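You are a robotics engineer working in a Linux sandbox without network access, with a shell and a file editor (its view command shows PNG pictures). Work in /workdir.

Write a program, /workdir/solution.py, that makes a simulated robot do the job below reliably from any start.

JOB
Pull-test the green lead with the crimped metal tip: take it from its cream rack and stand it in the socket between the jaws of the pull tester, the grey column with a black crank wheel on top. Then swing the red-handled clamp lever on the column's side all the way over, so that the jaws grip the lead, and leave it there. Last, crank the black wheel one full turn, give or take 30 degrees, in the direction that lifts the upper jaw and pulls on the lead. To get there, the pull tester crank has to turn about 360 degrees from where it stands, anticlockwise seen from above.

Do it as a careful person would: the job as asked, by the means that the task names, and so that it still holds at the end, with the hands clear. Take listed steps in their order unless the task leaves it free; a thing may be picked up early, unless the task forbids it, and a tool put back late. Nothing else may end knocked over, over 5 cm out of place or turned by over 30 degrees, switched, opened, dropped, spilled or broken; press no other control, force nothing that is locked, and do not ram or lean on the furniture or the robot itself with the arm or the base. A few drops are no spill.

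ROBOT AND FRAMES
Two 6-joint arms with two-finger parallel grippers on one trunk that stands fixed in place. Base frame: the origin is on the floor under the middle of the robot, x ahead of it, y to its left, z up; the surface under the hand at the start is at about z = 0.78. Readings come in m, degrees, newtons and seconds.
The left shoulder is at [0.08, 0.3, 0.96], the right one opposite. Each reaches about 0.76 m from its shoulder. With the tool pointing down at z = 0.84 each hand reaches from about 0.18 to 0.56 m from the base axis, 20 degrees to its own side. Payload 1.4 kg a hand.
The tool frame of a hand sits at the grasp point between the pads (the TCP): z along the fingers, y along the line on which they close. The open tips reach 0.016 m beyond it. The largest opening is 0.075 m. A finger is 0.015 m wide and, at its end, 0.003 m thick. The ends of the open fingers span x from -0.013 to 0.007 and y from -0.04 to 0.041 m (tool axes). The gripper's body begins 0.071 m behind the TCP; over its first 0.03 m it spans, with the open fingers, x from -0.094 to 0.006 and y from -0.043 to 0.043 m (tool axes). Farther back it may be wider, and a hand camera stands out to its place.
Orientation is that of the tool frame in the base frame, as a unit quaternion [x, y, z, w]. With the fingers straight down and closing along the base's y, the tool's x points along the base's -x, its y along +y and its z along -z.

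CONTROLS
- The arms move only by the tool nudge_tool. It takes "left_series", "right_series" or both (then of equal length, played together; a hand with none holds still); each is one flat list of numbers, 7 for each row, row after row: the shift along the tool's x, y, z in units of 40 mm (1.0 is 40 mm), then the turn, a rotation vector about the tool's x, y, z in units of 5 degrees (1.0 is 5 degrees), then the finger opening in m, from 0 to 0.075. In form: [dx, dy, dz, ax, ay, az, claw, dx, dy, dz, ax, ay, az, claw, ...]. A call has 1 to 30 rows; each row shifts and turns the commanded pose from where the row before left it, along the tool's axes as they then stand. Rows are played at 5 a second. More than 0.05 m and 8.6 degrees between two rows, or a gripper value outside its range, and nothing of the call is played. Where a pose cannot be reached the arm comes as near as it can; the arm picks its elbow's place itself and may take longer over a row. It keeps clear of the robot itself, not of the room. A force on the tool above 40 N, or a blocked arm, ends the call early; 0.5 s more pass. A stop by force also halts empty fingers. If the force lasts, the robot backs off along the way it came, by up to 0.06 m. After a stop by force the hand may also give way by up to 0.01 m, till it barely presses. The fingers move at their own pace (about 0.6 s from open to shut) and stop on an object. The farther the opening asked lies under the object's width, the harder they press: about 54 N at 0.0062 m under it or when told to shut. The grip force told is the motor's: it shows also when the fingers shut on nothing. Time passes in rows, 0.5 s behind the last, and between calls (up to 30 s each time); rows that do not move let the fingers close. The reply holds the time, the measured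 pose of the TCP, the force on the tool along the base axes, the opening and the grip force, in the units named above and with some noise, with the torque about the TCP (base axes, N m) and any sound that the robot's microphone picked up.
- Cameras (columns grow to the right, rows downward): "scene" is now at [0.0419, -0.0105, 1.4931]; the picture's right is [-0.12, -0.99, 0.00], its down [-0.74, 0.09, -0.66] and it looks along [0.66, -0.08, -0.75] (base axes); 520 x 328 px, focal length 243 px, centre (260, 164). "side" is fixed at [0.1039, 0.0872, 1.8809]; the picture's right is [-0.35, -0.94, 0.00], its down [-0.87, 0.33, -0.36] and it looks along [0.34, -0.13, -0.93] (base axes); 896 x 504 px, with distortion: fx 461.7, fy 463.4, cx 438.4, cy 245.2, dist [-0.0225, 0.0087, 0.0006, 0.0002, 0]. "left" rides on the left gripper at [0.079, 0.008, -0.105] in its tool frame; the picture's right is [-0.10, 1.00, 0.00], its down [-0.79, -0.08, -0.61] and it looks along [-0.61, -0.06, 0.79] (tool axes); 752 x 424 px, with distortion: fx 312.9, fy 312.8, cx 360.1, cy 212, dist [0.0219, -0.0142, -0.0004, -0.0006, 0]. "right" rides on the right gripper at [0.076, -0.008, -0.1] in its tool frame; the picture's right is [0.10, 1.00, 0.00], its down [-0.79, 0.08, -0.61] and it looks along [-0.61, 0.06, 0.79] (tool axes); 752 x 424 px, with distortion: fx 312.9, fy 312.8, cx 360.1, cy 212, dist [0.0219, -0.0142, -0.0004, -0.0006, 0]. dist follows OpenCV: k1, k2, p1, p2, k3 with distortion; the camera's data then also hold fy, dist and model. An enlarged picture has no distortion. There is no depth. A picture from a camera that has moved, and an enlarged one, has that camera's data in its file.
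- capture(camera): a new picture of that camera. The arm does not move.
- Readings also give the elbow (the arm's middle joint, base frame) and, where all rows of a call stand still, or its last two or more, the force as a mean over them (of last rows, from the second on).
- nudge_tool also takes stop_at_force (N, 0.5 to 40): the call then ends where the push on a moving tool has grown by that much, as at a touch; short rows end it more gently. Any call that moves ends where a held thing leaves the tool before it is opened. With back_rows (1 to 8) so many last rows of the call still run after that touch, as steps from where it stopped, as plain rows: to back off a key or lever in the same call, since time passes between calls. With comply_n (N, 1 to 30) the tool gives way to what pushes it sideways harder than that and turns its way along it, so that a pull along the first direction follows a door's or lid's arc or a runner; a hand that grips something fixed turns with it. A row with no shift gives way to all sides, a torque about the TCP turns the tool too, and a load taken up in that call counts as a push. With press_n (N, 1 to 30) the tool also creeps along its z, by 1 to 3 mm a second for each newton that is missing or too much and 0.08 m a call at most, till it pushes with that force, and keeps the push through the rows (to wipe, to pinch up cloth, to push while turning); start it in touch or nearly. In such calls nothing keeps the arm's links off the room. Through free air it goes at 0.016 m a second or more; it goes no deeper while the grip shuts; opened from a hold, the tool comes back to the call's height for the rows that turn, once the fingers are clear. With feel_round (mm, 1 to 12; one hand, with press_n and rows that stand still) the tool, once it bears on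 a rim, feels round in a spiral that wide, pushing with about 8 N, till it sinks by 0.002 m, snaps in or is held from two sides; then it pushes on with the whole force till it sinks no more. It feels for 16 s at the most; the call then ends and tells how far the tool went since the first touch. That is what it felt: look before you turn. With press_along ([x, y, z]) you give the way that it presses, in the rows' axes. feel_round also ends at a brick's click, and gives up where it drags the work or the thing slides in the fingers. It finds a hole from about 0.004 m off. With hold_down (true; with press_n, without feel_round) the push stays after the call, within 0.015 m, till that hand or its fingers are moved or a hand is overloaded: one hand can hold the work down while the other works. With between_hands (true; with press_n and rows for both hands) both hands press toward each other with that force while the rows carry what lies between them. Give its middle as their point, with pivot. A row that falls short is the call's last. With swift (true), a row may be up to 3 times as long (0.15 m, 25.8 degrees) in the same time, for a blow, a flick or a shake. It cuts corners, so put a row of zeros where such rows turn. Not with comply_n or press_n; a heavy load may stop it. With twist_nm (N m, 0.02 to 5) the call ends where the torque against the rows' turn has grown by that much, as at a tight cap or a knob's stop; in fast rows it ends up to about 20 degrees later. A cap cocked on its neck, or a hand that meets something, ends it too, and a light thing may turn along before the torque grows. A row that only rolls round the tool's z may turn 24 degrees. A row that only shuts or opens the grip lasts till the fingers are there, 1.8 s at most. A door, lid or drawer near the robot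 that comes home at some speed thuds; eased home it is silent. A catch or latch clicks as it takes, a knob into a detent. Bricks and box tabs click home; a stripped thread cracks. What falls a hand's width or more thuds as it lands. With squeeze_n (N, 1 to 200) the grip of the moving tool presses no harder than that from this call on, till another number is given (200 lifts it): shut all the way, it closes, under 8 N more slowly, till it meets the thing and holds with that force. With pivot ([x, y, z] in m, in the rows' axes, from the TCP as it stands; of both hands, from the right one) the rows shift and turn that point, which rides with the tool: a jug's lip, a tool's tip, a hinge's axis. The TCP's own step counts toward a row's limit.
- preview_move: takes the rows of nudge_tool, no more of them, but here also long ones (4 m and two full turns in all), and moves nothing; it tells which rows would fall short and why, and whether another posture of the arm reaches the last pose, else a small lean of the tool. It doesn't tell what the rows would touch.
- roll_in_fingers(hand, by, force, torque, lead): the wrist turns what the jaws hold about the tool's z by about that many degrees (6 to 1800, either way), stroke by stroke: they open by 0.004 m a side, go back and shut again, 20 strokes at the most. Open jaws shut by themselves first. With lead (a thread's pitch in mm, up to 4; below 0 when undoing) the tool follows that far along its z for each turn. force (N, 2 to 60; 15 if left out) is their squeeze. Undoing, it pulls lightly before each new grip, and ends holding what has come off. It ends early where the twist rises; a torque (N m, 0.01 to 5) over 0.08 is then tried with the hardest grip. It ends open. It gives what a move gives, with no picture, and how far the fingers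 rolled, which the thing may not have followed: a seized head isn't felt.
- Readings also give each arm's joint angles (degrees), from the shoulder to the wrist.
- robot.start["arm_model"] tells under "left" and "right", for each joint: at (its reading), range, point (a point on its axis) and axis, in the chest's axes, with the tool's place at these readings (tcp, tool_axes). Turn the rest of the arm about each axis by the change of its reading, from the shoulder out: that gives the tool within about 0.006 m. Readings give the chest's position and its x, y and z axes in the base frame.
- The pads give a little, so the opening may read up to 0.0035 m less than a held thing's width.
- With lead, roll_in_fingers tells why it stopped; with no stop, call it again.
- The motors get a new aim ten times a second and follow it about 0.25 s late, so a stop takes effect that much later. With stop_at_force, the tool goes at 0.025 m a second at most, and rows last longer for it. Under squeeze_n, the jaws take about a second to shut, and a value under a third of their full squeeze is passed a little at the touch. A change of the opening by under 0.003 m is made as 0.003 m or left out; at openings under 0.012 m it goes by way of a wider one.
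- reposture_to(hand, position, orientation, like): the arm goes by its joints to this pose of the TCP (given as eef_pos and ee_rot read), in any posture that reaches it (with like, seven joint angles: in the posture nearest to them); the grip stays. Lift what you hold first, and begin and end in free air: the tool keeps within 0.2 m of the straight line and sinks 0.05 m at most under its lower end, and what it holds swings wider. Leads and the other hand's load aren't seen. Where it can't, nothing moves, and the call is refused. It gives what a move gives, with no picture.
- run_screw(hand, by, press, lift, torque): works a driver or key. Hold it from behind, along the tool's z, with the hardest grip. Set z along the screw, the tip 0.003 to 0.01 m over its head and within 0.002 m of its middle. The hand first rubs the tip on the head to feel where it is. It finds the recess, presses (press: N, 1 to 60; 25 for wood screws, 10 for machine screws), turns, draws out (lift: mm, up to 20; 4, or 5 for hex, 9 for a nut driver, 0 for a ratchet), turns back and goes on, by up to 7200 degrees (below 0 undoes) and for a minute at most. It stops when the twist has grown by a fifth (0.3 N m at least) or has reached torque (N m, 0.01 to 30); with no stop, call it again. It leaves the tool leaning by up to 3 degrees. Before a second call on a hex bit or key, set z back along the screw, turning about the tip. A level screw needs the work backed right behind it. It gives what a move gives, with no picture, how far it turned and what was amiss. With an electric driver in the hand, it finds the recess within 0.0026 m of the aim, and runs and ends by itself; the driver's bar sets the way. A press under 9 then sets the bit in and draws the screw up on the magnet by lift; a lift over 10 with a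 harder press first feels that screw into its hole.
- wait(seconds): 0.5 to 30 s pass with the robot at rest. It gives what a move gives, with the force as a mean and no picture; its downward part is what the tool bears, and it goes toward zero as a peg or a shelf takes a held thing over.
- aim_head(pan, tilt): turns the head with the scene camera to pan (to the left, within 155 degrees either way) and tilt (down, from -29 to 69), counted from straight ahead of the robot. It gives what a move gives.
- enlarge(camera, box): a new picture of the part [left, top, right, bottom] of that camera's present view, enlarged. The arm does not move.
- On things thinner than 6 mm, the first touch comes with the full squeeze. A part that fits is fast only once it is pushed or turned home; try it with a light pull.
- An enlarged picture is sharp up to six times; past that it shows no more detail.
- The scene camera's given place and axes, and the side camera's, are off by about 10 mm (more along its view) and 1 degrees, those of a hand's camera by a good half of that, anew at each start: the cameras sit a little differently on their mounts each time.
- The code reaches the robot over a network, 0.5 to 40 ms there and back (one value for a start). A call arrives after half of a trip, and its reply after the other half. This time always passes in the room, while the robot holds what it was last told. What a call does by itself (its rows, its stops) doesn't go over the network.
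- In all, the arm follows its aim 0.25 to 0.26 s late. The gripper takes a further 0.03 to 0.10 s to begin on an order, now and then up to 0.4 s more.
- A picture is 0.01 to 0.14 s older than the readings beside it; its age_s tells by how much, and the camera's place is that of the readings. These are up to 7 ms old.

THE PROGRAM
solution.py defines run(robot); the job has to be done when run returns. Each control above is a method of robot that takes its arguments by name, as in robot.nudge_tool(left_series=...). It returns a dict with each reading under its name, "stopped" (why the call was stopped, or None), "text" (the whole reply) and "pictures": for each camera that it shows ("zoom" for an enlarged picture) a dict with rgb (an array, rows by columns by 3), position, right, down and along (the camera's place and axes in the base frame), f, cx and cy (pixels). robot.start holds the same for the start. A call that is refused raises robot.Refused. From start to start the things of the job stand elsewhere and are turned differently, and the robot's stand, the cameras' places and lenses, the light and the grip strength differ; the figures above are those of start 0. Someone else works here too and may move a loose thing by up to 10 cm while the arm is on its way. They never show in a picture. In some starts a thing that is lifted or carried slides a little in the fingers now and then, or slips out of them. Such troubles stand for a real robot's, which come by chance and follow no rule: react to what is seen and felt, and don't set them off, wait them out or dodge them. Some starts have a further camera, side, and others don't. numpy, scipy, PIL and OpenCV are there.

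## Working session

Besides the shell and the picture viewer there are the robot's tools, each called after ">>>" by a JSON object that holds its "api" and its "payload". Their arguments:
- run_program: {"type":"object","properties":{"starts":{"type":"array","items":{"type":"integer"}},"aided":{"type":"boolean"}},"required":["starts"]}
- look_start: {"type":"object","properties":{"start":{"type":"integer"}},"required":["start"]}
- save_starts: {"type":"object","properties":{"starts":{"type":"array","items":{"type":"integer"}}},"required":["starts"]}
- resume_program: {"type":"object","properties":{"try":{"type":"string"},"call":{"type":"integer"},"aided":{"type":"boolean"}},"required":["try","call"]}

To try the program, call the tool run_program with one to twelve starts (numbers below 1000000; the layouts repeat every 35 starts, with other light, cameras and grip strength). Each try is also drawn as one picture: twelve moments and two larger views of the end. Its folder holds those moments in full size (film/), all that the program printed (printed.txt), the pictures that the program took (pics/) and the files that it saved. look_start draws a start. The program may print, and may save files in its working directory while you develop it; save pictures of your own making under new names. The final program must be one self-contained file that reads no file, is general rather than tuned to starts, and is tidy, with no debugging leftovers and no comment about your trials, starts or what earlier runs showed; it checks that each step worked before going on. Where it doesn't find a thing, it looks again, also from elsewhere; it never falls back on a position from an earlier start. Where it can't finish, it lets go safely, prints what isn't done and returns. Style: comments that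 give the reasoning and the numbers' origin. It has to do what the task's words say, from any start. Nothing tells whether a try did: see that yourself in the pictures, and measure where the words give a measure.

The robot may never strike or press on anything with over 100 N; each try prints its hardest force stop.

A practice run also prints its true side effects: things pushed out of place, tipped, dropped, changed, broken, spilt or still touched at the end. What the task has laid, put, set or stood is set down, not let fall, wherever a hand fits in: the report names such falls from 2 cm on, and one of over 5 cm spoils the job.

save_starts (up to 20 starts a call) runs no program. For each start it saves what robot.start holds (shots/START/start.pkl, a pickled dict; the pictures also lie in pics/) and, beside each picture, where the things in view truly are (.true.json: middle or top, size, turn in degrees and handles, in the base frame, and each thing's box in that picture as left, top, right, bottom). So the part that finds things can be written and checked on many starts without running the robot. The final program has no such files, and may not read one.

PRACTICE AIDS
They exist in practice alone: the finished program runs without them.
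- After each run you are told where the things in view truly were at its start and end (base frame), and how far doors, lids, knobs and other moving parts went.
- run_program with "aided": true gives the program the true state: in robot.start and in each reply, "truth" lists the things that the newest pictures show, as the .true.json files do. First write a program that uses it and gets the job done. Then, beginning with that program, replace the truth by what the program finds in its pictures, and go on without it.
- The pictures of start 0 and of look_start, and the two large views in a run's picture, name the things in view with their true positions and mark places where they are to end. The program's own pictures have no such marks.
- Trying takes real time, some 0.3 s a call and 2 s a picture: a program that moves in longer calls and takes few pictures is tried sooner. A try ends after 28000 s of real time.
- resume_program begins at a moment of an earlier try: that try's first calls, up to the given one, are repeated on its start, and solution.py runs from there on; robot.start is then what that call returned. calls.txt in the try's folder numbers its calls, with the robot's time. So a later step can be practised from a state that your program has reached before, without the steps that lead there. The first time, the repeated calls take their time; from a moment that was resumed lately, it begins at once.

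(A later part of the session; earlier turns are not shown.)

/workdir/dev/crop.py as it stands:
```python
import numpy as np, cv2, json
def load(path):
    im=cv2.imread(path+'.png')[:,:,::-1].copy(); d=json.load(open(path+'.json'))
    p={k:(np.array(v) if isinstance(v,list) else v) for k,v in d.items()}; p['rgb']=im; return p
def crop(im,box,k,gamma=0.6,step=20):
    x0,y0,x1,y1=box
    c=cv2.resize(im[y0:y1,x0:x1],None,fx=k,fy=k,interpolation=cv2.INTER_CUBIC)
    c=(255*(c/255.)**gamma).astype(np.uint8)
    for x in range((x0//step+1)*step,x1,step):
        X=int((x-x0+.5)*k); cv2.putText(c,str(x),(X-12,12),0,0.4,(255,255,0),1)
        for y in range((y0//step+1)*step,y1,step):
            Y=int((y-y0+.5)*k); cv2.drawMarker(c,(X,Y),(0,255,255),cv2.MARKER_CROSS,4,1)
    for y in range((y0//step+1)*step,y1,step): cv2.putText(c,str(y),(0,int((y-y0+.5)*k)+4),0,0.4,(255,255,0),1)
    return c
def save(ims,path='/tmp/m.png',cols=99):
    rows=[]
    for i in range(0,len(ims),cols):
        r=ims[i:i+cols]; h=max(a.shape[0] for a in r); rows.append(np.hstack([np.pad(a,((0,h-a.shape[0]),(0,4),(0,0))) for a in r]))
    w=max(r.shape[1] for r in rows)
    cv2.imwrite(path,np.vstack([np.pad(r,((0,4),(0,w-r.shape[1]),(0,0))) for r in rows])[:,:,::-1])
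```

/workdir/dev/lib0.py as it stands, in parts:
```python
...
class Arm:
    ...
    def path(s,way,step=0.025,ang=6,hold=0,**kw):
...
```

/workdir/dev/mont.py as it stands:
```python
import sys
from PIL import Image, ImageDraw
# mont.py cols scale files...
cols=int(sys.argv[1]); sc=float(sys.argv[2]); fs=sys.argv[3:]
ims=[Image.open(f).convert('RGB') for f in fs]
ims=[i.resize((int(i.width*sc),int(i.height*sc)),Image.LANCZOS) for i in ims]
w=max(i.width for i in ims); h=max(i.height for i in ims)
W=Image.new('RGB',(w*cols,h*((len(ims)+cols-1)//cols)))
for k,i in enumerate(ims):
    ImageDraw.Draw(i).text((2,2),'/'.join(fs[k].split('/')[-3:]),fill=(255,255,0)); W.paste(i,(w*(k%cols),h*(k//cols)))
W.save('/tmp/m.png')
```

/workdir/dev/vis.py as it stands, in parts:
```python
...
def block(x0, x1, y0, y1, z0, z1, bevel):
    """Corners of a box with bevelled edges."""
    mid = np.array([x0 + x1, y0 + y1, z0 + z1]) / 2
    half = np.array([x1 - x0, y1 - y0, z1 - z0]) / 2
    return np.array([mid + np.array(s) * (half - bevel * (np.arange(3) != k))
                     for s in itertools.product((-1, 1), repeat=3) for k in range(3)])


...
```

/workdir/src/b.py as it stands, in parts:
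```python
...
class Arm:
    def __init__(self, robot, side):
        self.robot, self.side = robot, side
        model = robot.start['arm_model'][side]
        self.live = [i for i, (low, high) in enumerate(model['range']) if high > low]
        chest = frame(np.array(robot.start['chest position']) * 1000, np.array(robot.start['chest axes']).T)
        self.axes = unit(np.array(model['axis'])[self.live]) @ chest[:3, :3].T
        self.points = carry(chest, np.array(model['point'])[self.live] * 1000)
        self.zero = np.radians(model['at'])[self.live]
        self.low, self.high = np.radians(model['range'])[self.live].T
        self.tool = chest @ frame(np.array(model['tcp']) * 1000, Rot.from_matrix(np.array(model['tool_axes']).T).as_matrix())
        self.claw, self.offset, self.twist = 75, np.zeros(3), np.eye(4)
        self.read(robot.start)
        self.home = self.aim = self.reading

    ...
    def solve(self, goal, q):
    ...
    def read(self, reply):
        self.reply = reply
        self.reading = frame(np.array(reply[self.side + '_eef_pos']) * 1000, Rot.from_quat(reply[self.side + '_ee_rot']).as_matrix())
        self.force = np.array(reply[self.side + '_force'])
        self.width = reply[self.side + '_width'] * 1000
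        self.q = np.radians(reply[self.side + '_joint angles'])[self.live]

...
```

```bash
cd /workdir; mkdir -p old && cp src/a.py old/a0.py && cp src/b.py old/b0.py
cat > src/a.py <<'EOF'
"""Pull-test the green crimped lead: stand it in the tester's socket, throw the clamp lever, crank one turn.

The socket leaves the lead 2 mm of play a side, while the arm's readings are off by many millimetres and some
degrees. So the hand's camera finds the rack and the tester by their edges before each fine move, and the move
is made relative to what it saw. Lengths are in mm, angles in degrees unless said otherwise, poses are 4 x 4.
"""
import itertools

import cv2
import numpy as np
from scipy.spatial import ConvexHull
from scipy.spatial.transform import Rotation as Rot

inv, norm = np.linalg.inv, np.linalg.norm


class Stuck(Exception):
    """The job cannot go on; the text says why."""


# ---------------------------------------------------------------- poses

def unit(v):
    return v / norm(v, axis=-1, keepdims=True)


def turn(axis, degrees):
    return Rot.from_euler(axis, degrees, degrees=True).as_matrix()


def frame(place=(0, 0, 0), axes=np.eye(3)):
    pose = np.eye(4)
    pose[:3, :3], pose[:3, 3] = axes, place
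    return pose


def aimed(place, heading, pitch):
    """A tool pose whose fingers point along heading (to the left of x) and pitch (down), and close level."""
    return frame(place, turn('z', heading) @ turn('y', pitch - 90) @ np.diag([-1, 1, -1]))


def carry(pose, points):
    return np.asarray(points, float) @ pose[:3, :3].T + pose[:3, 3]


def gap(a, b):
    """Shift and turn (a rotation vector, radians) from pose a to pose b."""
    return np.r_[b[:3, 3] - a[:3, 3], Rot.from_matrix(b[:3, :3] @ a[:3, :3].T).as_rotvec()]


def moved(pose, step):
    return frame(pose[:3, 3] + step[:3], Rot.from_rotvec(step[3:]).as_matrix() @ pose[:3, :3])


def bearing(way):
    return np.degrees(np.arctan2(way[1], way[0]))


def nearest(angle, to, period=360):
    """The angle, give or take whole periods, that lies nearest to another."""
    return to + (angle - to + period / 2) % period - period / 2


# ---------------------------------------------------------------- finding a known shape in a picture

def block(x0, x1, y0, y1, z0, z1, bevel):
    """Corners of a box with bevelled edges."""
    mid = np.array([x0 + x1, y0 + y1, z0 + z1]) / 2
    half = np.array([x1 - x0, y1 - y0, z1 - z0]) / 2
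    return np.array([mid + np.array(s) * (half - bevel * (np.arange(3) != k))
                     for s in itertools.product((-1, 1), repeat=3) for k in range(3)])


def post(x, y, z0, z1, radius, sides=24):
    """Corners of an upright cylinder."""
    return np.array([[x + radius * np.cos(t), y + radius * np.sin(t), z]
                     for t in np.arange(sides) * 2 * np.pi / sides for z in (z0, z1)])


class Shape:
    """Convex parts, each as its corners and the spacing of samples along its edges (0: it only hides others)."""

    def __init__(self, parts, centre):
        self.centre = np.array(centre, float)
        self.planes, rows = [], []
        for k, (corners, spacing) in enumerate(parts):
            hull = ConvexHull(corners)
            self.planes.append(np.unique(hull.equations.round(5), axis=0))
            for i, (facet, neighbours) in enumerate(zip(hull.simplices, hull.neighbors)):
                for m, j in enumerate(neighbours):
                    n1, n2 = hull.equations[i, :3], hull.equations[j, :3]
                    if j < i or n1 @ n2 > 0.9999 or not spacing:
                        continue
                    a, b = corners[np.delete(facet, m)]
                    n = int(norm(b - a) / spacing + 0.4)
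                    rows += [np.r_[a + (b - a) * (s + 0.5) / n, unit(b - a), n1, n2, k] for s in range(n)]
        rows = np.array(rows)
        self.at, self.way, self.n1, self.n2 = (rows[:, i:i + 3] for i in (0, 3, 6, 9))
        self.part = rows[:, 12]
        self.crease = (self.n1 * self.n2).sum(1) < 0.85     # faces that meet at over 30 degrees differ in shade

    def hidden(self, points, eye, own=None):
        """Which points lie behind a part (other than their own), seen from eye."""
        sight = eye - points
        out = np.zeros(len(points), bool)
        for k, planes in enumerate(self.planes):
            rate = sight @ planes[:, :3].T
            rate[np.abs(rate) < 1e-9] = 1e-9
            t = -(points @ planes[:, :3].T + planes[:, 3] + 0.05) / rate
            enter = np.where(rate < 0, t, 0).max(1).clip(0)
            leave = np.where(rate > 0, t, 1).min(1)
            out |= (enter < leave) & (True if own is None else own != k)
        return out

    def edges(self, eye):
        """The edge samples that show from eye, their directions, and which of them are on a part's outline."""
        sight = eye - self.at
        f1, f2 = (sight * self.n1).sum(1) > 0, (sight * self.n2).sum(1) > 0
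        i = np.flatnonzero((f1 != f2) | (f1 & f2 & self.crease))
        i = i[~self.hidden(self.at[i], eye, self.part[i])]
        return self.at[i], self.way[i], (f1 != f2)[i]


class View:
    """An undistorted picture and its camera's pose as the robot tells it (axes: right, down, along)."""

    def __init__(self, picture):
        self.f, self.c = picture['f'], np.array([picture['cx'], picture['cy']])
        self.rgb = np.ascontiguousarray(picture['rgb'])
        self.size = np.array(self.rgb.shape[1::-1])
        if 'dist' in picture:
            lens, ideal = (np.array([[self.f, 0, self.c[0]], [0, fy, self.c[1]], [0, 0, 1]])
                           for fy in (picture['fy'], self.f))
            maps = cv2.initUndistortRectifyMap(lens, np.array(picture['dist']), None, ideal,
                                               self.rgb.shape[1::-1], cv2.CV_32FC1)
            self.rgb = cv2.remap(self.rgb, *maps, cv2.INTER_CUBIC, borderMode=cv2.BORDER_REPLICATE)
        axes = Rot.from_matrix([picture['right'], picture['down'], picture['along']]).as_matrix().T
        self.pose = frame(np.array(picture['position']) * 1000, axes)
        self.fields = {}

    def pixel(self, local):
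        return self.c + self.f * local[..., :2] / local[..., 2:].clip(1)

    def ray(self, uv):
        return unit(np.r_[(uv - self.c) / self.f, 1])

    def holds(self, uv, margin):
        return ((uv > margin) & (uv < self.size - 1 - margin)).all(-1)

    def field(self, blur):
        """Edge strength, and cosine and sine of twice the edge's direction, whatever the light's strength."""
        if blur not in self.fields:
            image = np.sqrt(self.rgb / max(np.percentile(self.rgb, 95), 1)).astype(np.float32)
            image = cv2.GaussianBlur(image, (0, 0), blur)
            gx, gy = (cv2.Scharr(image, cv2.CV_32F, *d) * blur / 32 for d in ((1, 0), (0, 1)))
            xx, yy, xy = (gx * gx).sum(2), (gy * gy).sum(2), (gx * gy).sum(2)
            size = np.sqrt(xx + yy) + 1e-6
            self.fields[blur] = np.dstack([size, (xx - yy) / size ** 2, 2 * xy / size ** 2]).astype(np.float32)
        return self.fields[blur]


def sample(image, uv):
    uv = np.asarray(uv, np.float32)
    return cv2.remap(np.asarray(image, np.float32), uv[..., 0], uv[..., 1], cv2.INTER_LINEAR)


class Fit:
    """A camera's pose in the frame of a shape, found by laying the shape's edges on those of the picture."""

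    def __init__(self, view, shape, camera):
        self.view, self.shape, self.camera, self.score = view, shape, camera, 0

    @property
    def eye(self):
        return self.camera[:3, 3]

    def local(self, points):
        return carry(inv(self.camera), points)

    def pixel(self, points):
        return self.view.pixel(self.local(points))

    def outline(self):
        """The edge samples in view: in the camera's frame, as pixels, their normals in the picture, weights."""
        points, ways, rim = self.shape.edges(self.eye)
        X, W = self.local(points), ways @ self.camera[:3, :3]
        X[:, 2] = X[:, 2].clip(1)
        uv = self.view.pixel(X)
        along = W[:, :2] - X[:, :2] / X[:, 2:] * W[:, 2:]
        keep = self.view.holds(uv, 2) & (norm(along, axis=1) > 0.2)
        return X[keep], uv[keep], unit(along[keep])[:, ::-1] * [1, -1], np.where(rim[keep], 1, 0.5)

    def move(self, step):
        """Turn (radians) and shift the shape in the camera's axes."""
        self.camera = self.camera @ inv(frame(step[3:], Rot.from_rotvec(step[:3]).as_matrix()))

    def profiles(self, reach, blur):
        """For each sample: how a step moves it across its edge, and the picture's edges along that line."""
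        X, uv, n, weight = self.outline()
        if len(X) < 50:
            raise LookupError('the shape is out of view')
        g = np.c_[n, -(n * X[:, :2]).sum(1) / X[:, 2]] * self.view.f / X[:, 2:]
        d = np.arange(-reach, reach + 0.1, 0.5)
        m = sample(self.view.field(blur), uv[:, None] + d[:, None] * n[:, None])
        agree = m[..., 1] * (n[:, :1] ** 2 - n[:, 1:] ** 2) + m[..., 2] * 2 * n[:, :1] * n[:, 1:]
        return np.c_[np.cross(X, g), g], weight, d, m[..., 0], agree

    def search(self, spread):
        """Cross-entropy search for the step, some spread pixels long, that puts most samples on like edges."""
        J, weight, d, size, agree = self.profiles(3 * spread, round(max(0.9, spread / 3.5), 1))
        table = size / (size + 0.03) * agree * np.abs(agree) * weight[:, None]      # faint edges count nearly in full
        table[:, [0, -1]] = 0
        cov = inv(J.T @ J / len(J) / spread ** 2 * 2 + np.diag([0.1 ** -2] * 3 + [15. ** -2] * 3))
        rng, mean, rows = np.random.default_rng(0), np.zeros(6), np.arange(len(J))
        for _ in range(10):
            steps = mean + rng.standard_normal((200, 6)) @ np.linalg.cholesky(cov).T
            cells = np.rint((steps @ J.T - d[0]) * 2).astype(int).clip(0, len(d) - 1)
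            best = steps[np.argsort(-table[rows, cells].sum(1))[:25]]
            cov = 0.3 * cov + 0.7 * (best - mean).T @ (best - mean) / len(best)
            mean = best.mean(0)
        self.move(mean)

    def polish(self, reach):
        """Least squares to the edges within reach pixels; score is the share of the samples that lie on one."""
        J, weight, d, size, agree = self.profiles(4, 0.9)
        mid, before, after = size[:, 1:-1], size[:, :-2], size[:, 2:]
        peak = (mid > before) & (mid >= after) & (agree[:, 1:-1] > 0.7) & (mid > 0.008)     # 0.008: above the grain
        where = d[1:-1] + 0.25 * (after - before) / np.maximum(2 * mid - before - after, 1e-9)
        worth = peak * mid / (mid + 0.02) * (1 - (where / reach) ** 2).clip(0) ** 2
        pick = np.arange(len(J)), worth.argmax(1)
        w, miss = worth[pick] * weight, np.where(worth[pick] > 0, where[pick], 0)
        self.move(np.linalg.solve((J.T * w) @ J + np.diag([0.01 ** -2] * 3 + [2. ** -2] * 3), (J.T * w) @ miss))
        self.score = w.sum() / weight.sum()

    def refine(self):
        try:
            for spread in (7, 3.5, 1.75):
                self.search(spread)
            for reach in (2.5, 2, 1.5, 1.5, 1.2, 1.2):
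                self.polish(reach)
        except LookupError:
            self.score = 0
        return self


def matches(view, shape, cameras, shift):
    """Slide the shape's outline, as each camera pose would see it, by up to shift pixels; best matches first."""
    edges = view.field(1.2)
    edges = cv2.GaussianBlur(edges[..., 1:] * (edges[..., :1] / (edges[..., :1] + 0.03)), (0, 0), 1.5)[::2, ::2]
    pad = int(shift / 2)
    padded = np.pad(edges, ((pad, pad), (pad, pad), (0, 0)))
    found = []
    for camera in cameras:
        fit = Fit(view, shape, camera)
        _, uv, n, weight = fit.outline()
        if len(uv) < 50:
            continue
        cell = np.rint(uv / 2).astype(int)
        (left, top), (right, bottom) = cell.min(0), cell.max(0) + 1
        stamp = np.zeros((bottom - top, right - left, 2), np.float32)
        np.add.at(stamp, (cell[:, 1] - top, cell[:, 0] - left),
                  np.c_[n[:, 0] ** 2 - n[:, 1] ** 2, 2 * n[:, 0] * n[:, 1]] * weight[:, None] / weight.sum())
        match = cv2.matchTemplate(padded[top:bottom + 2 * pad, left:right + 2 * pad], stamp, cv2.TM_CCORR)
        for _ in range(2):
            _, score, _, (x, y) = cv2.minMaxLoc(match)
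            match[max(y - 4, 0):y + 5, max(x - 4, 0):x + 5] = -1
            sight = view.ray(fit.pixel(shape.centre) + 2 * np.array([x - pad, y - pad]))
            swing = Rot.from_rotvec(np.cross(sight, unit(fit.local(shape.centre)))).as_matrix()
            found.append(Fit(view, shape, camera @ frame(axes=swing)))
            found[-1].score = score
    return sorted(found, key=lambda fit: -fit.score)


def find(view, shape, camera, slack=0.17, rolls=(-4, 0, 4), scales=(0.93, 1, 1.07)):
    """The best Fit near a guess that may be off by slack (radians), by the rolls and by the scales."""
    back = camera[:3, 3] - shape.centre
    cameras = [frame(shape.centre + back / scale,
                     Rot.from_rotvec(unit(back) * np.radians(roll)).as_matrix() @ camera[:3, :3])
               for roll in rolls for scale in scales]
    fits = [fit.refine() for fit in matches(view, shape, cameras, slack * view.f)[:4]]
    return max(fits, key=lambda fit: fit.score, default=Fit(view, shape, camera))

EOF
cat > src/m.py <<'EOF'

# ---------------------------------------------------------------- the things, as measured in calibrated pictures

BENCH = 780                         # the bench top's height, from the robot's description

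# A lead, upward from its foot: a green sleeve, then the crimp's brass barrel, then its flat blade.
SLEEVE, BARREL, LENGTH, RADIUS = 98.5, 106, 118, 2.3

# The rack, from the middle of its underside, y along its row of pockets, whose floors lie 8 up.
POCKETS = [np.array([0, y, 8.]) for y in (-80, -40, 0, 40, 80)]
RACK_BODY = ([(block(*x, -100, 100, 8, 48, 1.5), 5) for x in ((-30, -4), (4, 30))] +
             [(block(-4, 4, max(y - 16, -100), min(y + 16, 100), 8, 48, 0.1), 3) for y in range(-100, 101, 40)] +
             [(block(-30, 30, -100, 100, 0, 8, 1.5), 5)])
RACK_LEADS = [part for _, y, z in POCKETS for part in (
    (post(0, y, 48, z + SLEEVE, RADIUS, 16), 2), (post(0, y, z + SLEEVE, z + BARREL, 2.8, 16), 1),
    (block(-3, 3, y - 1, y + 1, z + BARREL, z + LENGTH, 0.2), 1.5))]
RACK, BARE_RACK = Shape(RACK_BODY + RACK_LEADS, (0, 0, 48)), Shape(RACK_BODY, (0, 0, 48))

# The tester, from the floor of its socket, 20 over the bench: x from the jaws to the column, z up.
FLOOR, RIM, JAW_TOP = 20, 45, 120
LEVER_PIVOT, LEVER_OPEN, LEVER_SWING = np.array([40, 50, 110.]), 104.5, 70
CRANK_AXIS, CRANK_ARM, KNOB_FOOT, KNOB_TOP = np.array([95, 0, 0.]), 45, 234, 298
HANDLE = 9                          # the radius of the lever's handle and of the crank's knob


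def tester_shape(clamped):
    """The tester without its red parts; the lever takes the left jaws 14.3 toward the right ones."""
    left = -0.3 if clamped else 14
    jaws = [(block(-12, back, *y, z, z + 26, 1.5), 2)
            for z in (46, 94) for back, y in ((14, (left, left + 16)), (60, (-25, -4.5)))]
    socket = [(block(*box, 1), 2) for box in (
        (-10.5, 10.5, -10.5, -4.5, 0, RIM), (-10.5, 10.5, 4.5, 10.5, 0, RIM), (-10.5, -4.5, -4.5, 4.5, 0, RIM),
        (4.5, 10.5, -4.5, 4.5, 0, RIM), (-10.5, 10.5, -10.5, 10.5, -12, 0))]
    return Shape(jaws + socket + [
        (block(16, 60, -4.5, 30, 94, 120, 1.5), 3), (block(15, 60, -4.5, 45, 46, 56, 1.5), 3),      # jaw carriers
        (block(34, 60, -12, 12, 155, 167, 1.5), 2), (post(47, 0, 167, 212, 2.5), 3),                # nut, spindle
        (post(47, 0, 120, 155, 6.5), 0),                                                            # spring
        (block(45, 60, 30, 60, 90, 101, 1.5), 3), (post(40, 50, 102, 118, 10), 3),                  # lever's hub
        (block(60, 130, -35, 35, -12, 220, 5), 4), (post(95, 0, 222, KNOB_FOOT, 53), 8),            # column, wheel
        (block(-30, 170, -260, -100, -12, 153, 5), 5), (block(-60, 210, -300, 100, -20, -12, 2), 5)  # box, plate
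    ], (30, 0, 100))


OPEN_TESTER, CLAMPED_TESTER = tester_shape(False), tester_shape(True)


class Fingers:
    """The outline of the two open fingers in the tool's frame, as the hand's own camera sees it."""
    centre = np.zeros(3)
    LINE = np.array([[5.47, 15.04, -30.46], [5.3, 7.56, -12.01], [4.96, 2.72, 16.1],
                     [4.13, 0.06, 15.66], [-7.51, -0.2, 13.87], [-35.89, 0.99, -18.42]])

    def __init__(self, opening):
        rows = []
        for side in (-1, 1):
            line = (self.LINE + [0, opening / 2, 0]) * [1, side, 1]
            for a, b, count in zip(line, line[1:], (30, 30, 8, 16, 30)):
                rows += [np.r_[a + (b - a) * (i + 0.5) / count, unit(b - a)] for i in range(count)]
        self.rows = np.array(rows)

    def edges(self, eye):
        return self.rows[:, :3], self.rows[:, 3:], np.ones(len(self.rows), bool)


TIP = np.array([4.5, 0, 16])        # the corner of the fingers that is lowest when they slant down
EOF
cat > dev/s1.py <<'EOF'
import sys,pickle,json,time,glob
sys.path.insert(0,'/workdir/dev')
exec(open('/workdir/src/a.py').read()); exec(open('/workdir/src/m.py').read())
np.set_printoptions(precision=1,suppress=True,linewidth=170)
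def things(s):
    d=json.load(open(f'/workdir/shots/{s}/pics/000_scene.true.json')); return d['things']
def placed(fit,camera,z,period=360):
    pose=camera@inv(fit.camera); eye=camera[:3,3]; ray=carry(pose,fit.shape.centre)-eye
    axes=turn('z',nearest(bearing(pose[:3,0]),0,period))
    mid=eye+ray*(z+fit.shape.centre[2]-eye[2])/ray[2]
    return frame(mid-axes@fit.shape.centre,axes)
if __name__=='__main__':
  for s in sorted(int(p.split('/')[-1]) for p in glob.glob('/workdir/shots/*')):
    st=pickle.load(open(f'/workdir/shots/{s}/start.pkl','rb')); v=View(st['pictures']['scene'])
    T=things(s); S=[np.array(t['top'])*1000 for t in T if t['name']=='pull tester lead socket']
    S=S[0] if S else np.array([t['pivot'] for t in T if t['name']=='pull tester crank'][0])*1000-[95,0,222]
    t0=time.time()
    cams=[inv(frame([x,y,800],turn('z',a)))@v.pose for x in range(350,751,100) for y in range(-300,301,100) for a in(-24,-12,0,12,24)]
    m=matches(v,OPEN_TESTER,cams,v.f*0.07); t1=time.time()
    out=[]
    for f in m:
        p=placed(f,v.pose,800)
        if all(norm(p[:2,3]-o[1][:2,3])>50 for o in out): out.append((f,p,f.score))
        if len(out)==3: break
    txt=''
    for f,p,sc in out:
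        f.refine(); p=placed(f,v.pose,800); txt+=' | %.2f %.2f %s %.0f'%(sc,f.score,(p[:2,3]-S[:2]).round(),bearing(p[:3,0]))
    print(s,'%.1f'%(t1-t0),txt)
EOF
python3 dev/s1.py
```

```text
0 3.2  | 0.21 0.30 [6. 0.] -0 | 0.12 0.13 [-63. -86.] -3 | 0.12 0.06 [-101.  216.] 13
1 3.1  | 0.22 0.35 [1. 2.] 0 | 0.14 0.14 [  2. -82.] 0 | 0.12 0.06 [-53. 224.] 20
2 3.2  | 0.20 0.31 [-3. -8.] 0 | 0.11 0.02 [-109.  163.] 26 | 0.11 0.13 [ -51. -104.] -2
3 3.1  | 0.22 0.31 [ 4. -1.] 0 | 0.13 0.02 [  99. -126.] -27 | 0.11 0.04 [251. -33.] -30
4 3.2  | 0.24 0.28 [-6. -9.] -0 | 0.13 0.08 [-103.  -96.] 4 | 0.10 0.28 [-6. -9.] -0
5 3.5  | 0.22 0.32 [ 9. -0.] 0 | 0.14 0.16 [  2. -69.] -3 | 0.12 0.09 [259. -28.] -0
6 3.1  | 0.20 0.31 [-9. 12.] 1 | 0.14 0.07 [-273.   11.] 1 | 0.12 0.06 [-167.  -38.] -11
7 3.4  | 0.21 0.30 [10. -1.] -0 | 0.12 0.13 [ 13. -69.] -5 | 0.10 0.02 [ 139. -122.] -25
9 3.3  | 0.20 0.30 [-2.  6.] 0 | 0.12 0.06 [128. -75.] 24 | 0.12 0.09 [-55. -56.] -6
10 3.3  | 0.21 0.30 [ 25. -11.] -1 | 0.10 0.09 [-81. -98.] 6 | 0.10 0.08 [251. -50.] -32
11 3.3  | 0.21 0.28 [ 6. -5.] 0 | 0.13 0.06 [ -91. -100.] 7 | 0.11 0.06 [-51. 223.] 17
14 3.2  | 0.18 0.32 [-22.  12.] 0 | 0.11 0.07 [-213.  -64.] 3 | 0.11 0.07 [-121.  250.] 5
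15 3.2  | 0.24 0.32 [ 2. 11.] 1 | 0.15 0.12 [  6. -74.] 3 | 0.12 0.09 [  1. 230.] 2
16 3.5  | 0.19 0.30 [-1.  2.] 1 | 0.12 0.14 [-81. -97.] -2 | 0.11 0.11 [-78. -86.] 7
18 3.2  | 0.24 0.30 [4. 1.] -0 | 0.10 0.06 [-92. -85.] -3 | 0.10 0.30 [4. 1.] -0
19 3.4  | 0.23 0.32 [-3. 23.] 2 | 0.14 0.08 [-155.  210.] 2 | 0.13 0.09 [-57. -56.] 4
20 3.3  | 0.19 0.30 [-13.  13.] 0 | 0.12 0.08 [ 13. -66.] 12 | 0.10 0.06 [-27. 249.] 12
21 3.4  | 0.19 0.34 [-1. -6.] -0 | 0.11 0.10 [   2. -114.] -14 | 0.11 0.07 [-115. -102.] -1
23 3.3  | 0.22 0.30 [ 9. -6.] -1 | 0.13 0.04 [-108.  -89.] 10 | 0.12 0.30 [ 9. -6.] -1
24 3.4  | 0.23 0.31 [-17.  -4.] 0 | 0.15 0.06 [  31. -112.] -12 | 0.13 0.07 [-114.  -78.] -9
26 3.2  | 0.22 0.30 [ 10. -13.] -0 | 0.11 0.07 [-51. -87.] 3 | 0.11 0.12 [ 48. 215.] -2
27 3.2  | 0.25 0.29 [-6. -4.] 0 | 0.14 0.16 [ -2. -74.] -0 | 0.11 0.29 [-6. -4.] 0
33 3.1  | 0.21 0.31 [19.  5.] 0 | 0.13 0.08 [-66. -77.] 1 | 0.12 0.06 [-53. 216.] 30
34 3.2  | 0.21 0.30 [-15.   5.] -0 | 0.15 0.10 [-47. -74.] -5 | 0.15 0.10 [-63. -52.] -6
43 3.1  | 0.23 0.32 [ 3. -7.] 0 | 0.12 0.08 [-64. -84.] 4 | 0.12 0.32 [ 3. -7.] 0
47 3.2  | 0.15 0.26 [11.  8.] 1 | 0.10 0.07 [200. -29.] -30 | 0.10 0.06 [152. -44.] -24
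52 3.2  | 0.20 0.14 [ 20. -68.] -5 | 0.16 0.07 [-67. -16.] -32 | 0.16 0.10 [-118.  -53.] 5
```

```bash
cd /workdir; python3 dev/mont.py 2 1.6 shots/52/pics/000_scene.png shots/47/pics/000_scene.png shots/23/pics/000_scene.png shots/19/pics/000_scene.png
```

```text
(no output)
```

View /tmp/m.png

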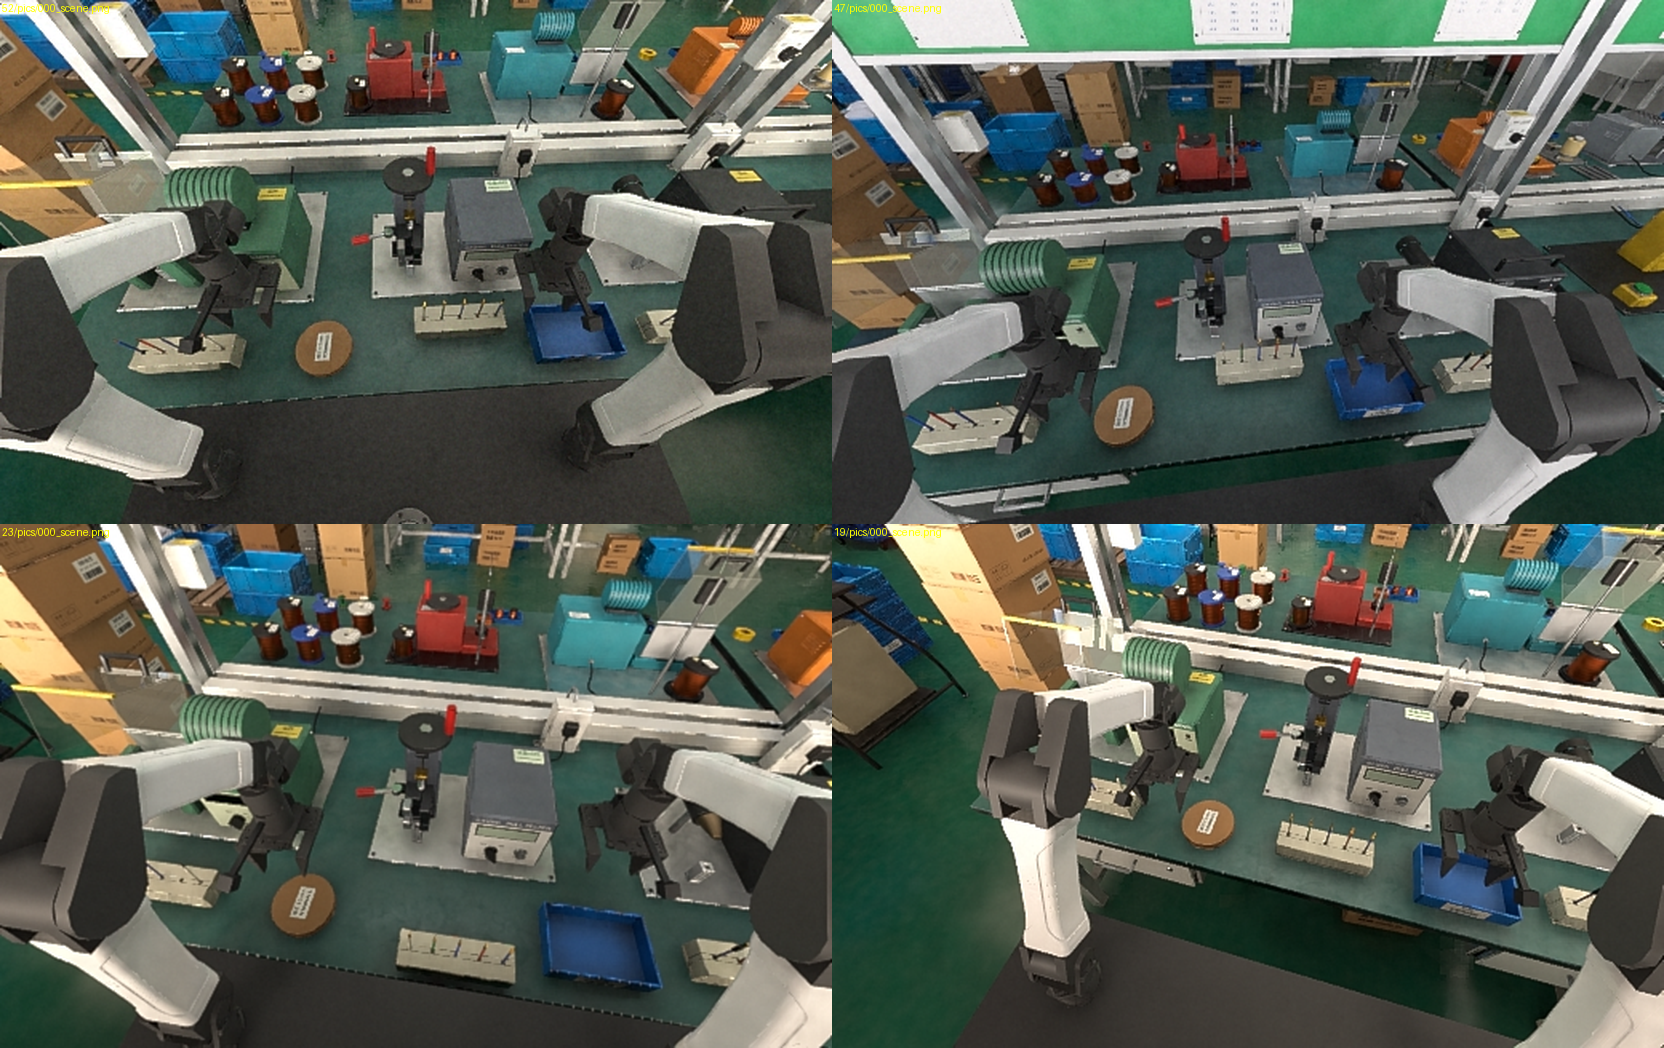

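```bash
cd /workdir; cat > dev/s2.py <<'EOF'
import sys; sys.path.insert(0,'/workdir/dev')
from s1 import *
from crop import save
ims=[]
for s in (52,47,23,0):
    st=pickle.load(open(f'/workdir/shots/{s}/start.pkl','rb')); v=View(st['pictures']['scene'])
    T=things(s); S=[np.array(t['top'])*1000 for t in T if t['name']=='pull tester lead socket'][0]
    print(s,v.f,[(t['name'],t.get('centre',t.get('top'))) for t in T if 'tester' in t['name']])
    f=Fit(v,OPEN_TESTER,inv(frame(S))@v.pose)
    g=find(v,OPEN_TESTER,f.camera,0.04,(0,),(1,)); print(g.score)
    c=f.pixel([60,-90,80]).astype(int); k=4; x0,y0=c[0]-85,c[1]-75
    im=cv2.resize(v.rgb[y0:y0+150,x0:x0+170],None,fx=k,fy=k,interpolation=cv2.INTER_CUBIC)
    for uv in g.outline()[1]: cv2.circle(im,tuple(((uv-[x0,y0]+.5)*k).astype(int)),1,(255,255,0),-1)
    ims.append(im)
save(ims,cols=2)
EOF
python3 dev/s2.py
```

```text
52 193.7 [('pull tester lead socket', [0.46, -0.03, 0.8]), ('pull tester clamp lever', [0.491, 0.056, 0.91]), ('pull tester crank', [0.555, -0.035, 1.032]), ('pull tester zero button', [0.421, -0.245, 0.843]), ('pull tester power switch', [0.418, -0.187, 0.84])]
0.151221042870087
47 197.6 [('pull tester lead socket', [0.51, 0.02, 0.8]), ('pull tester clamp lever', [0.541, 0.106, 0.91]), ('pull tester crank', [0.605, 0.015, 1.032]), ('pull tester zero button', [0.471, -0.195, 0.843]), ('pull tester power switch', [0.468, -0.137, 0.84])]
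0.2637313174691391
23 218.7 [('pull tester lead socket', [0.46, 0.07, 0.8]), ('pull tester clamp lever', [0.491, 0.156, 0.91]), ('pull tester crank', [0.555, 0.065, 1.032]), ('pull tester zero button', [0.421, -0.145, 0.843]), ('pull tester power switch', [0.418, -0.087, 0.84]), ('pull tester upper jaw', [0.461, 0.092, 0.907]), ('pull tester lower jaw', [0.461, 0.092, 0.859])]
0.2983316254119255
0 242.7 [('pull tester lead socket', [0.51, 0.02, 0.8]), ('pull tester clamp lever', [0.541, 0.106, 0.91]), ('pull tester crank', [0.605, 0.015, 1.032]), ('pull tester zero button', [0.471, -0.195, 0.843])]
0.3049723349270054
```

View /tmp/m.png

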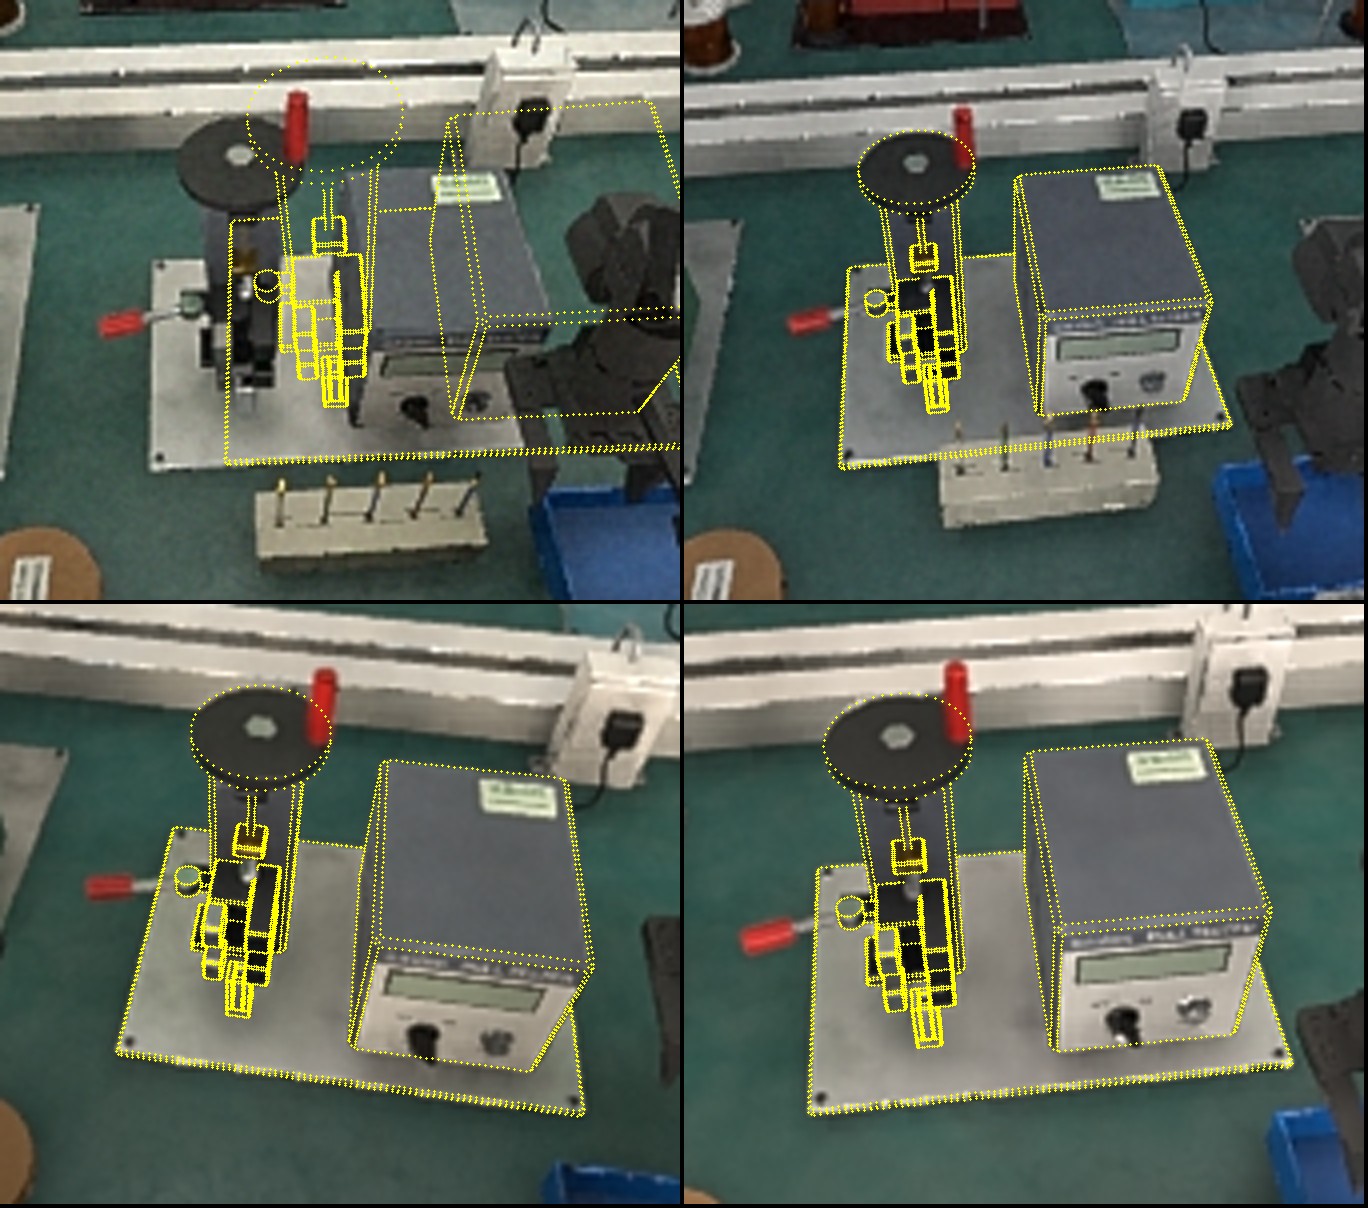

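```bash
cd /workdir; cat > dev/s3.py <<'EOF'
import sys; sys.path.insert(0,'/workdir/dev')
from s1 import *
for s in (52,47):
    st=pickle.load(open(f'/workdir/shots/{s}/start.pkl','rb')); v=View(st['pictures']['scene'])
    T=things(s); S=[np.array(t['top'])*1000 for t in T if t['name']=='pull tester lead socket'][0]
    f=Fit(v,OPEN_TESTER,inv(frame(S))@v.pose); print(v.pose[:3,3],st['head pan, tilt'],st['chest position'],st['left_eef_pos'],f.pixel([95,0,234]),[t.get('box') for t in T if 'crank' in t['name']])
    for m in matches(v,OPEN_TESTER,[f.camera],8):
        print('match',m.score,m.pixel([95,0,234]),m.eye)
        for sp in (7,3.5,1.75): m.search(sp); print('  ',m.pixel([95,0,234]),m.eye)
        for r in (2.5,2,1.5): m.polish(r)
        print(m.score)
EOF
python3 dev/s3.py
```

```text
[  32.9   -5.4 1481.5] [-3.9, 56.3] [0.0, -0.0001, 0.96] [0.307, 0.3, 0.8853] [256.7 109.4] [[239, 91, 272, 123]]
match 0.1987636238336563 [254.7 109.4] [-427.1   24.6  681.5]
   [274.4 107.2] [-398.8    6.3  673.7]
   [276.7  99.7] [-347.7   14.1  631.7]
   [275.7  96.9] [-309.4    2.4  622. ]
0.18464245505071103
match 0.11982367187738419 [264.8 109.4] [-427.1   24.6  681.5]
   [275.2 109.8] [-412.    15.9  669.9]
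   [275.9  96.8] [-360.4   11.9  609.7]
   [275.4  96.7] [-288.5    6.   623.4]
0.18702379708191644
[  46.7   -9.7 1500.4] [-6.0, 43.8] [0.0001, 0.0001, 0.96] [0.3063, 0.2996, 0.8844] [235.9 151.7] [[220, 135, 249, 162]]
match 0.17497356235980988 [234.  149.6] [-463.3  -29.7  700.4]
   [234.5 150.2] [-461.4   -9.6  718.9]
   [234.1 149.8] [-466.7   -8.6  703.4]
   [233.6 149.9] [-471.6  -16.6  699.5]
0.2850234210347056
match 0.05032406002283096 [243.8 145.9] [-463.3  -29.7  700.4]
   [238.3 182.8] [-471.5  -49.9  721.6]
   [245.7 170.8] [-520.9  -33.3  697.5]
   [249.5 168.4] [-554.1  -80.5  692. ]
0.12460515787034869
```

```bash
cd /workdir; cat > dev/s4.py <<'EOF'
import sys; sys.path.insert(0,'/workdir/dev')
from s1 import *
FAR=Shape([(block(-12,60,-25,30,0,120,1),0),(block(60, 130, -35, 35, -12, 220, 5), 8), (post(95, 0, 222, KNOB_FOOT, 53), 4),(block(-30, 170, -260, -100, -12, 153, 5), 8), (block(-60, 210, -300, 100, -20, -12, 2), 8)],(60,-80,100))
RK=Shape([(block(-30,30,-100,100,0,48,1.5),4)],(0,0,48))
def cands(v,shape,z,n,yaws,period,xs,ys):
    cams=[inv(frame([x,y,z],turn('z',a)))@v.pose for x in xs for y in ys for a in yaws]
    cams=[c for c in cams if v.holds(Fit(v,shape,c).pixel(shape.centre),10)]
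    out=[]
    for f in matches(v,shape,cams,v.f*0.07):
        p=placed(f,v.pose,z,period)
        if all(norm(p[:2,3]-o[0][:2,3])>50 for o in out): out.append((p,f.score,f))
        if len(out)==n: break
    return out
if __name__=='__main__':
  for s in sorted(int(p.split('/')[-1]) for p in glob.glob('/workdir/shots/*')):
    st=pickle.load(open(f'/workdir/shots/{s}/start.pkl','rb')); v=View(st['pictures']['scene'])
    T=things(s); S=[np.array(t['top'])*1000 for t in T if t['name']=='pull tester lead socket'][0]
    G=np.array([t['centre'] for t in T if t['name']=='crimped lead'][0])*1000-[0,40,0]
    t0=time.time()
    txt=''.join(' | %.2f %s %.0f'%(sc,(p[:2,3]-S[:2]).round(),bearing(p[:3,0])) for p,sc,f in cands(v,FAR,800,2,range(-24,25,8),360,range(350,751,100),range(-300,301,100)))
    t1=time.time()
    txt+='  RACK %s'%G[:2]+''.join(' | %.2f %s %.0f'%(sc,(p[:2,3]-G[:2]).round(),bearing(p[:3,0])) for p,sc,f in cands(v,RK,780,3,range(-45,46,9),180,range(150,651,100),range(-300,301,100)))
    print(s,'%.1f %.1f'%(t1-t0,time.time()-t1),txt)
EOF
python3 dev/s4.py
```

```text
0 0.7 0.4  | 0.35 [ 8. -4.] 1 | 0.17 [ -4. 184.] 1  RACK [267. -80.] | 0.57 [ 1. -2.] 1 | 0.36 [-79.  12.] 1 | 0.33 [-129.  -51.] -1
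1 0.7 0.4  | 0.43 [-2.  1.] 1 | 0.16 [-11. 187.] 0  RACK [380.  34.] | 0.52 [-1. -0.] 1 | 0.35 [-85.  26.] -1 | 0.30 [-86. -27.] 0
2 0.7 0.4  | 0.41 [-9. -9.] 0 | 0.15 [40.  3.] -15  RACK [380. -80.] | 0.53 [ 1. -8.] 1 | 0.39 [-195.   15.] 1 | 0.27 [107. -79.] -2
3 0.6 0.4  | 0.38 [ 7. -6.] 1 | 0.16 [ -3. 149.] -1  RACK [ 274. -200.] | 0.56 [ -2. 118.] 1 | 0.37 [-138.  193.] -0 | 0.36 [-87. 224.] 9
4 0.7 0.4  | 0.42 [ -6. -10.] -2 | 0.15 [-12. 267.] 2  RACK [380. -62.] | 0.54 [-5. -5.] 1 | 0.32 [-88.  35.] -1 | 0.29 [ -96. -231.] 1
5 0.6 0.4  | 0.36 [7. 1.] -1 | 0.17 [-45.  -8.] 6  RACK [330.  83.] | 0.42 [9. 3.] -0 | 0.30 [-153.  252.] -9 | 0.30 [-184.  178.] -0
6 0.6 0.4  | 0.35 [-10.   9.] 1 | 0.20 [-71.  12.] 2  RACK [402. -80.] | 0.35 [-9.  9.] 1 | 0.26 [-158. -230.] -0 | 0.26 [-66.  13.] 1
7 0.6 0.4  | 0.35 [13. -4.] 1 | 0.16 [-70.   6.] -7  RACK [393. -80.] | 0.49 [ 3. -1.] 1 | 0.36 [-209.  107.] 0 | 0.27 [  99. -102.] -0
9 0.7 0.4  | 0.36 [-2.  8.] 1 | 0.18 [-59.   2.] 1  RACK [403. -80.] | 0.33 [ 3. 10.] 1 | 0.25 [ 87. -82.] 1 | 0.24 [-57.   3.] 1
10 0.6 0.4  | 0.34 [ 24. -12.] -2 | 0.18 [75. -6.] -10  RACK [462. -30.] | 0.45 [ 21. -10.] -1 | 0.33 [-211.  -11.] -1 | 0.33 [-213.   72.] 1
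11 0.6 0.4  | 0.39 [ 4. -3.] -2 | 0.18 [58. -5.] -2  RACK [428. -30.] | 0.46 [ 4. -6.] -1 | 0.29 [-194. -106.] -1 | 0.27 [114. -98.] -1
14 0.6 0.4  | 0.33 [-24.   8.] 1 | 0.17 [-104.   23.] -6  RACK [394. -80.] | 0.46 [-18.  14.] 1 | 0.29 [-223.  150.] -1 | 0.28 [-221.  215.] 9
15 0.6 0.4  | 0.38 [-1.  7.] 2 | 0.16 [-72.  -7.] 9  RACK [330. -46.] | 0.44 [-1.  7.] -1 | 0.30 [-68.  13.] -1 | 0.26 [ 156. -117.] 1
16 0.6 0.4  | 0.32 [12.  1.] -1 | 0.21 [-39.   5.] -1  RACK [460. -30.] | 0.41 [ 0. -0.] -1 | 0.35 [-327.   30.] -0 | 0.31 [-229. -251.] -0
18 0.6 0.4  | 0.40 [ 1. -2.] -2 | 0.17 [-59.   6.] -1  RACK [380.  10.] | 0.57 [-5.  2.] 0 | 0.38 [-250. -140.] -1 | 0.38 [-250.  -89.] 0
19 0.6 0.4  | 0.41 [-10.  25.] 2 | 0.18 [-37. 208.] 1  RACK [430. -45.] | 0.44 [ 3. 22.] -1 | 0.33 [-66.  22.] -1 | 0.26 [54. 16.] -1
20 0.7 0.4  | 0.39 [-15.  11.] 1 | 0.17 [33. 27.] -3  RACK [369. -80.] | 0.54 [-6. 17.] 1 | 0.31 [-188.  -92.] 1 | 0.25 [-200. -260.] 27
21 0.7 0.4  | 0.36 [ 1. -8.] 1 | 0.16 [-12. 175.] 0  RACK [330. -29.] | 0.48 [-7. -6.] -1 | 0.36 [-83.  -2.] -1 | 0.31 [-155.   94.] -1
23 0.6 0.4  | 0.38 [ 7. -9.] -2 | 0.15 [  1. 166.] 2  RACK [221. -30.] | 0.43 [-0. -1.] -1 | 0.29 [ 218. -104.] -1 | 0.29 [ 517. -122.] -1
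24 0.6 0.4  | 0.40 [-24.  -6.] 1 | 0.16 [-19. 169.] -0  RACK [280.   5.] | 0.52 [-19.  -1.] 0 | 0.42 [-93.   4.] 0 | 0.35 [-91. -75.] 1
26 0.6 0.4  | 0.41 [ 10. -14.] 0 | 0.15 [ 11. 168.] -1  RACK [380.  20.] | 0.51 [  8. -14.] 0 | 0.30 [-65. -14.] 0 | 0.27 [ -24. -358.] -1
27 0.6 0.4  | 0.44 [-6. -4.] -2 | 0.17 [45. -4.] -2  RACK [338. -30.] | 0.49 [-5. -6.] -1 | 0.36 [-207.   -9.] -1 | 0.36 [-206.   68.] 1
33 0.6 0.4  | 0.39 [14.  2.] 1 | 0.16 [ 11. 154.] -1  RACK [330. -39.] | 0.46 [15.  8.] -1 | 0.37 [-67.  14.] -1 | 0.32 [ -74. -281.] -0
34 0.6 0.4  | 0.42 [-24.   9.] 1 | 0.20 [-22. 187.] 1  RACK [330.  20.] | 0.53 [-6. 10.] 1 | 0.34 [-86.  -2.] 0 | 0.28 [51.  9.] 1
43 0.6 0.4  | 0.40 [ 3. -4.] -2 | 0.18 [58. -5.] -2  RACK [380.  78.] | 0.52 [  0. -47.] 1 | 0.32 [-81.  -6.] -1 | 0.28 [ 60. -46.] 1
47 0.5 0.4  | 0.34 [19.  6.] 1 | 0.16 [-69.  -5.] 9  RACK [409. -80.] | 0.38 [10.  7.] 1 | 0.33 [-260.   75.] -0 | 0.27 [-164.  378.] 0
52 0.6 0.4  | 0.37 [-0.  7.] -1 | 0.19 [-50. 185.] 6  RACK [ 320. -130.] | 0.39 [-4.  5.] -1 | 0.23 [110. 107.] -1 | 0.23 [-71.  16.] -0
```

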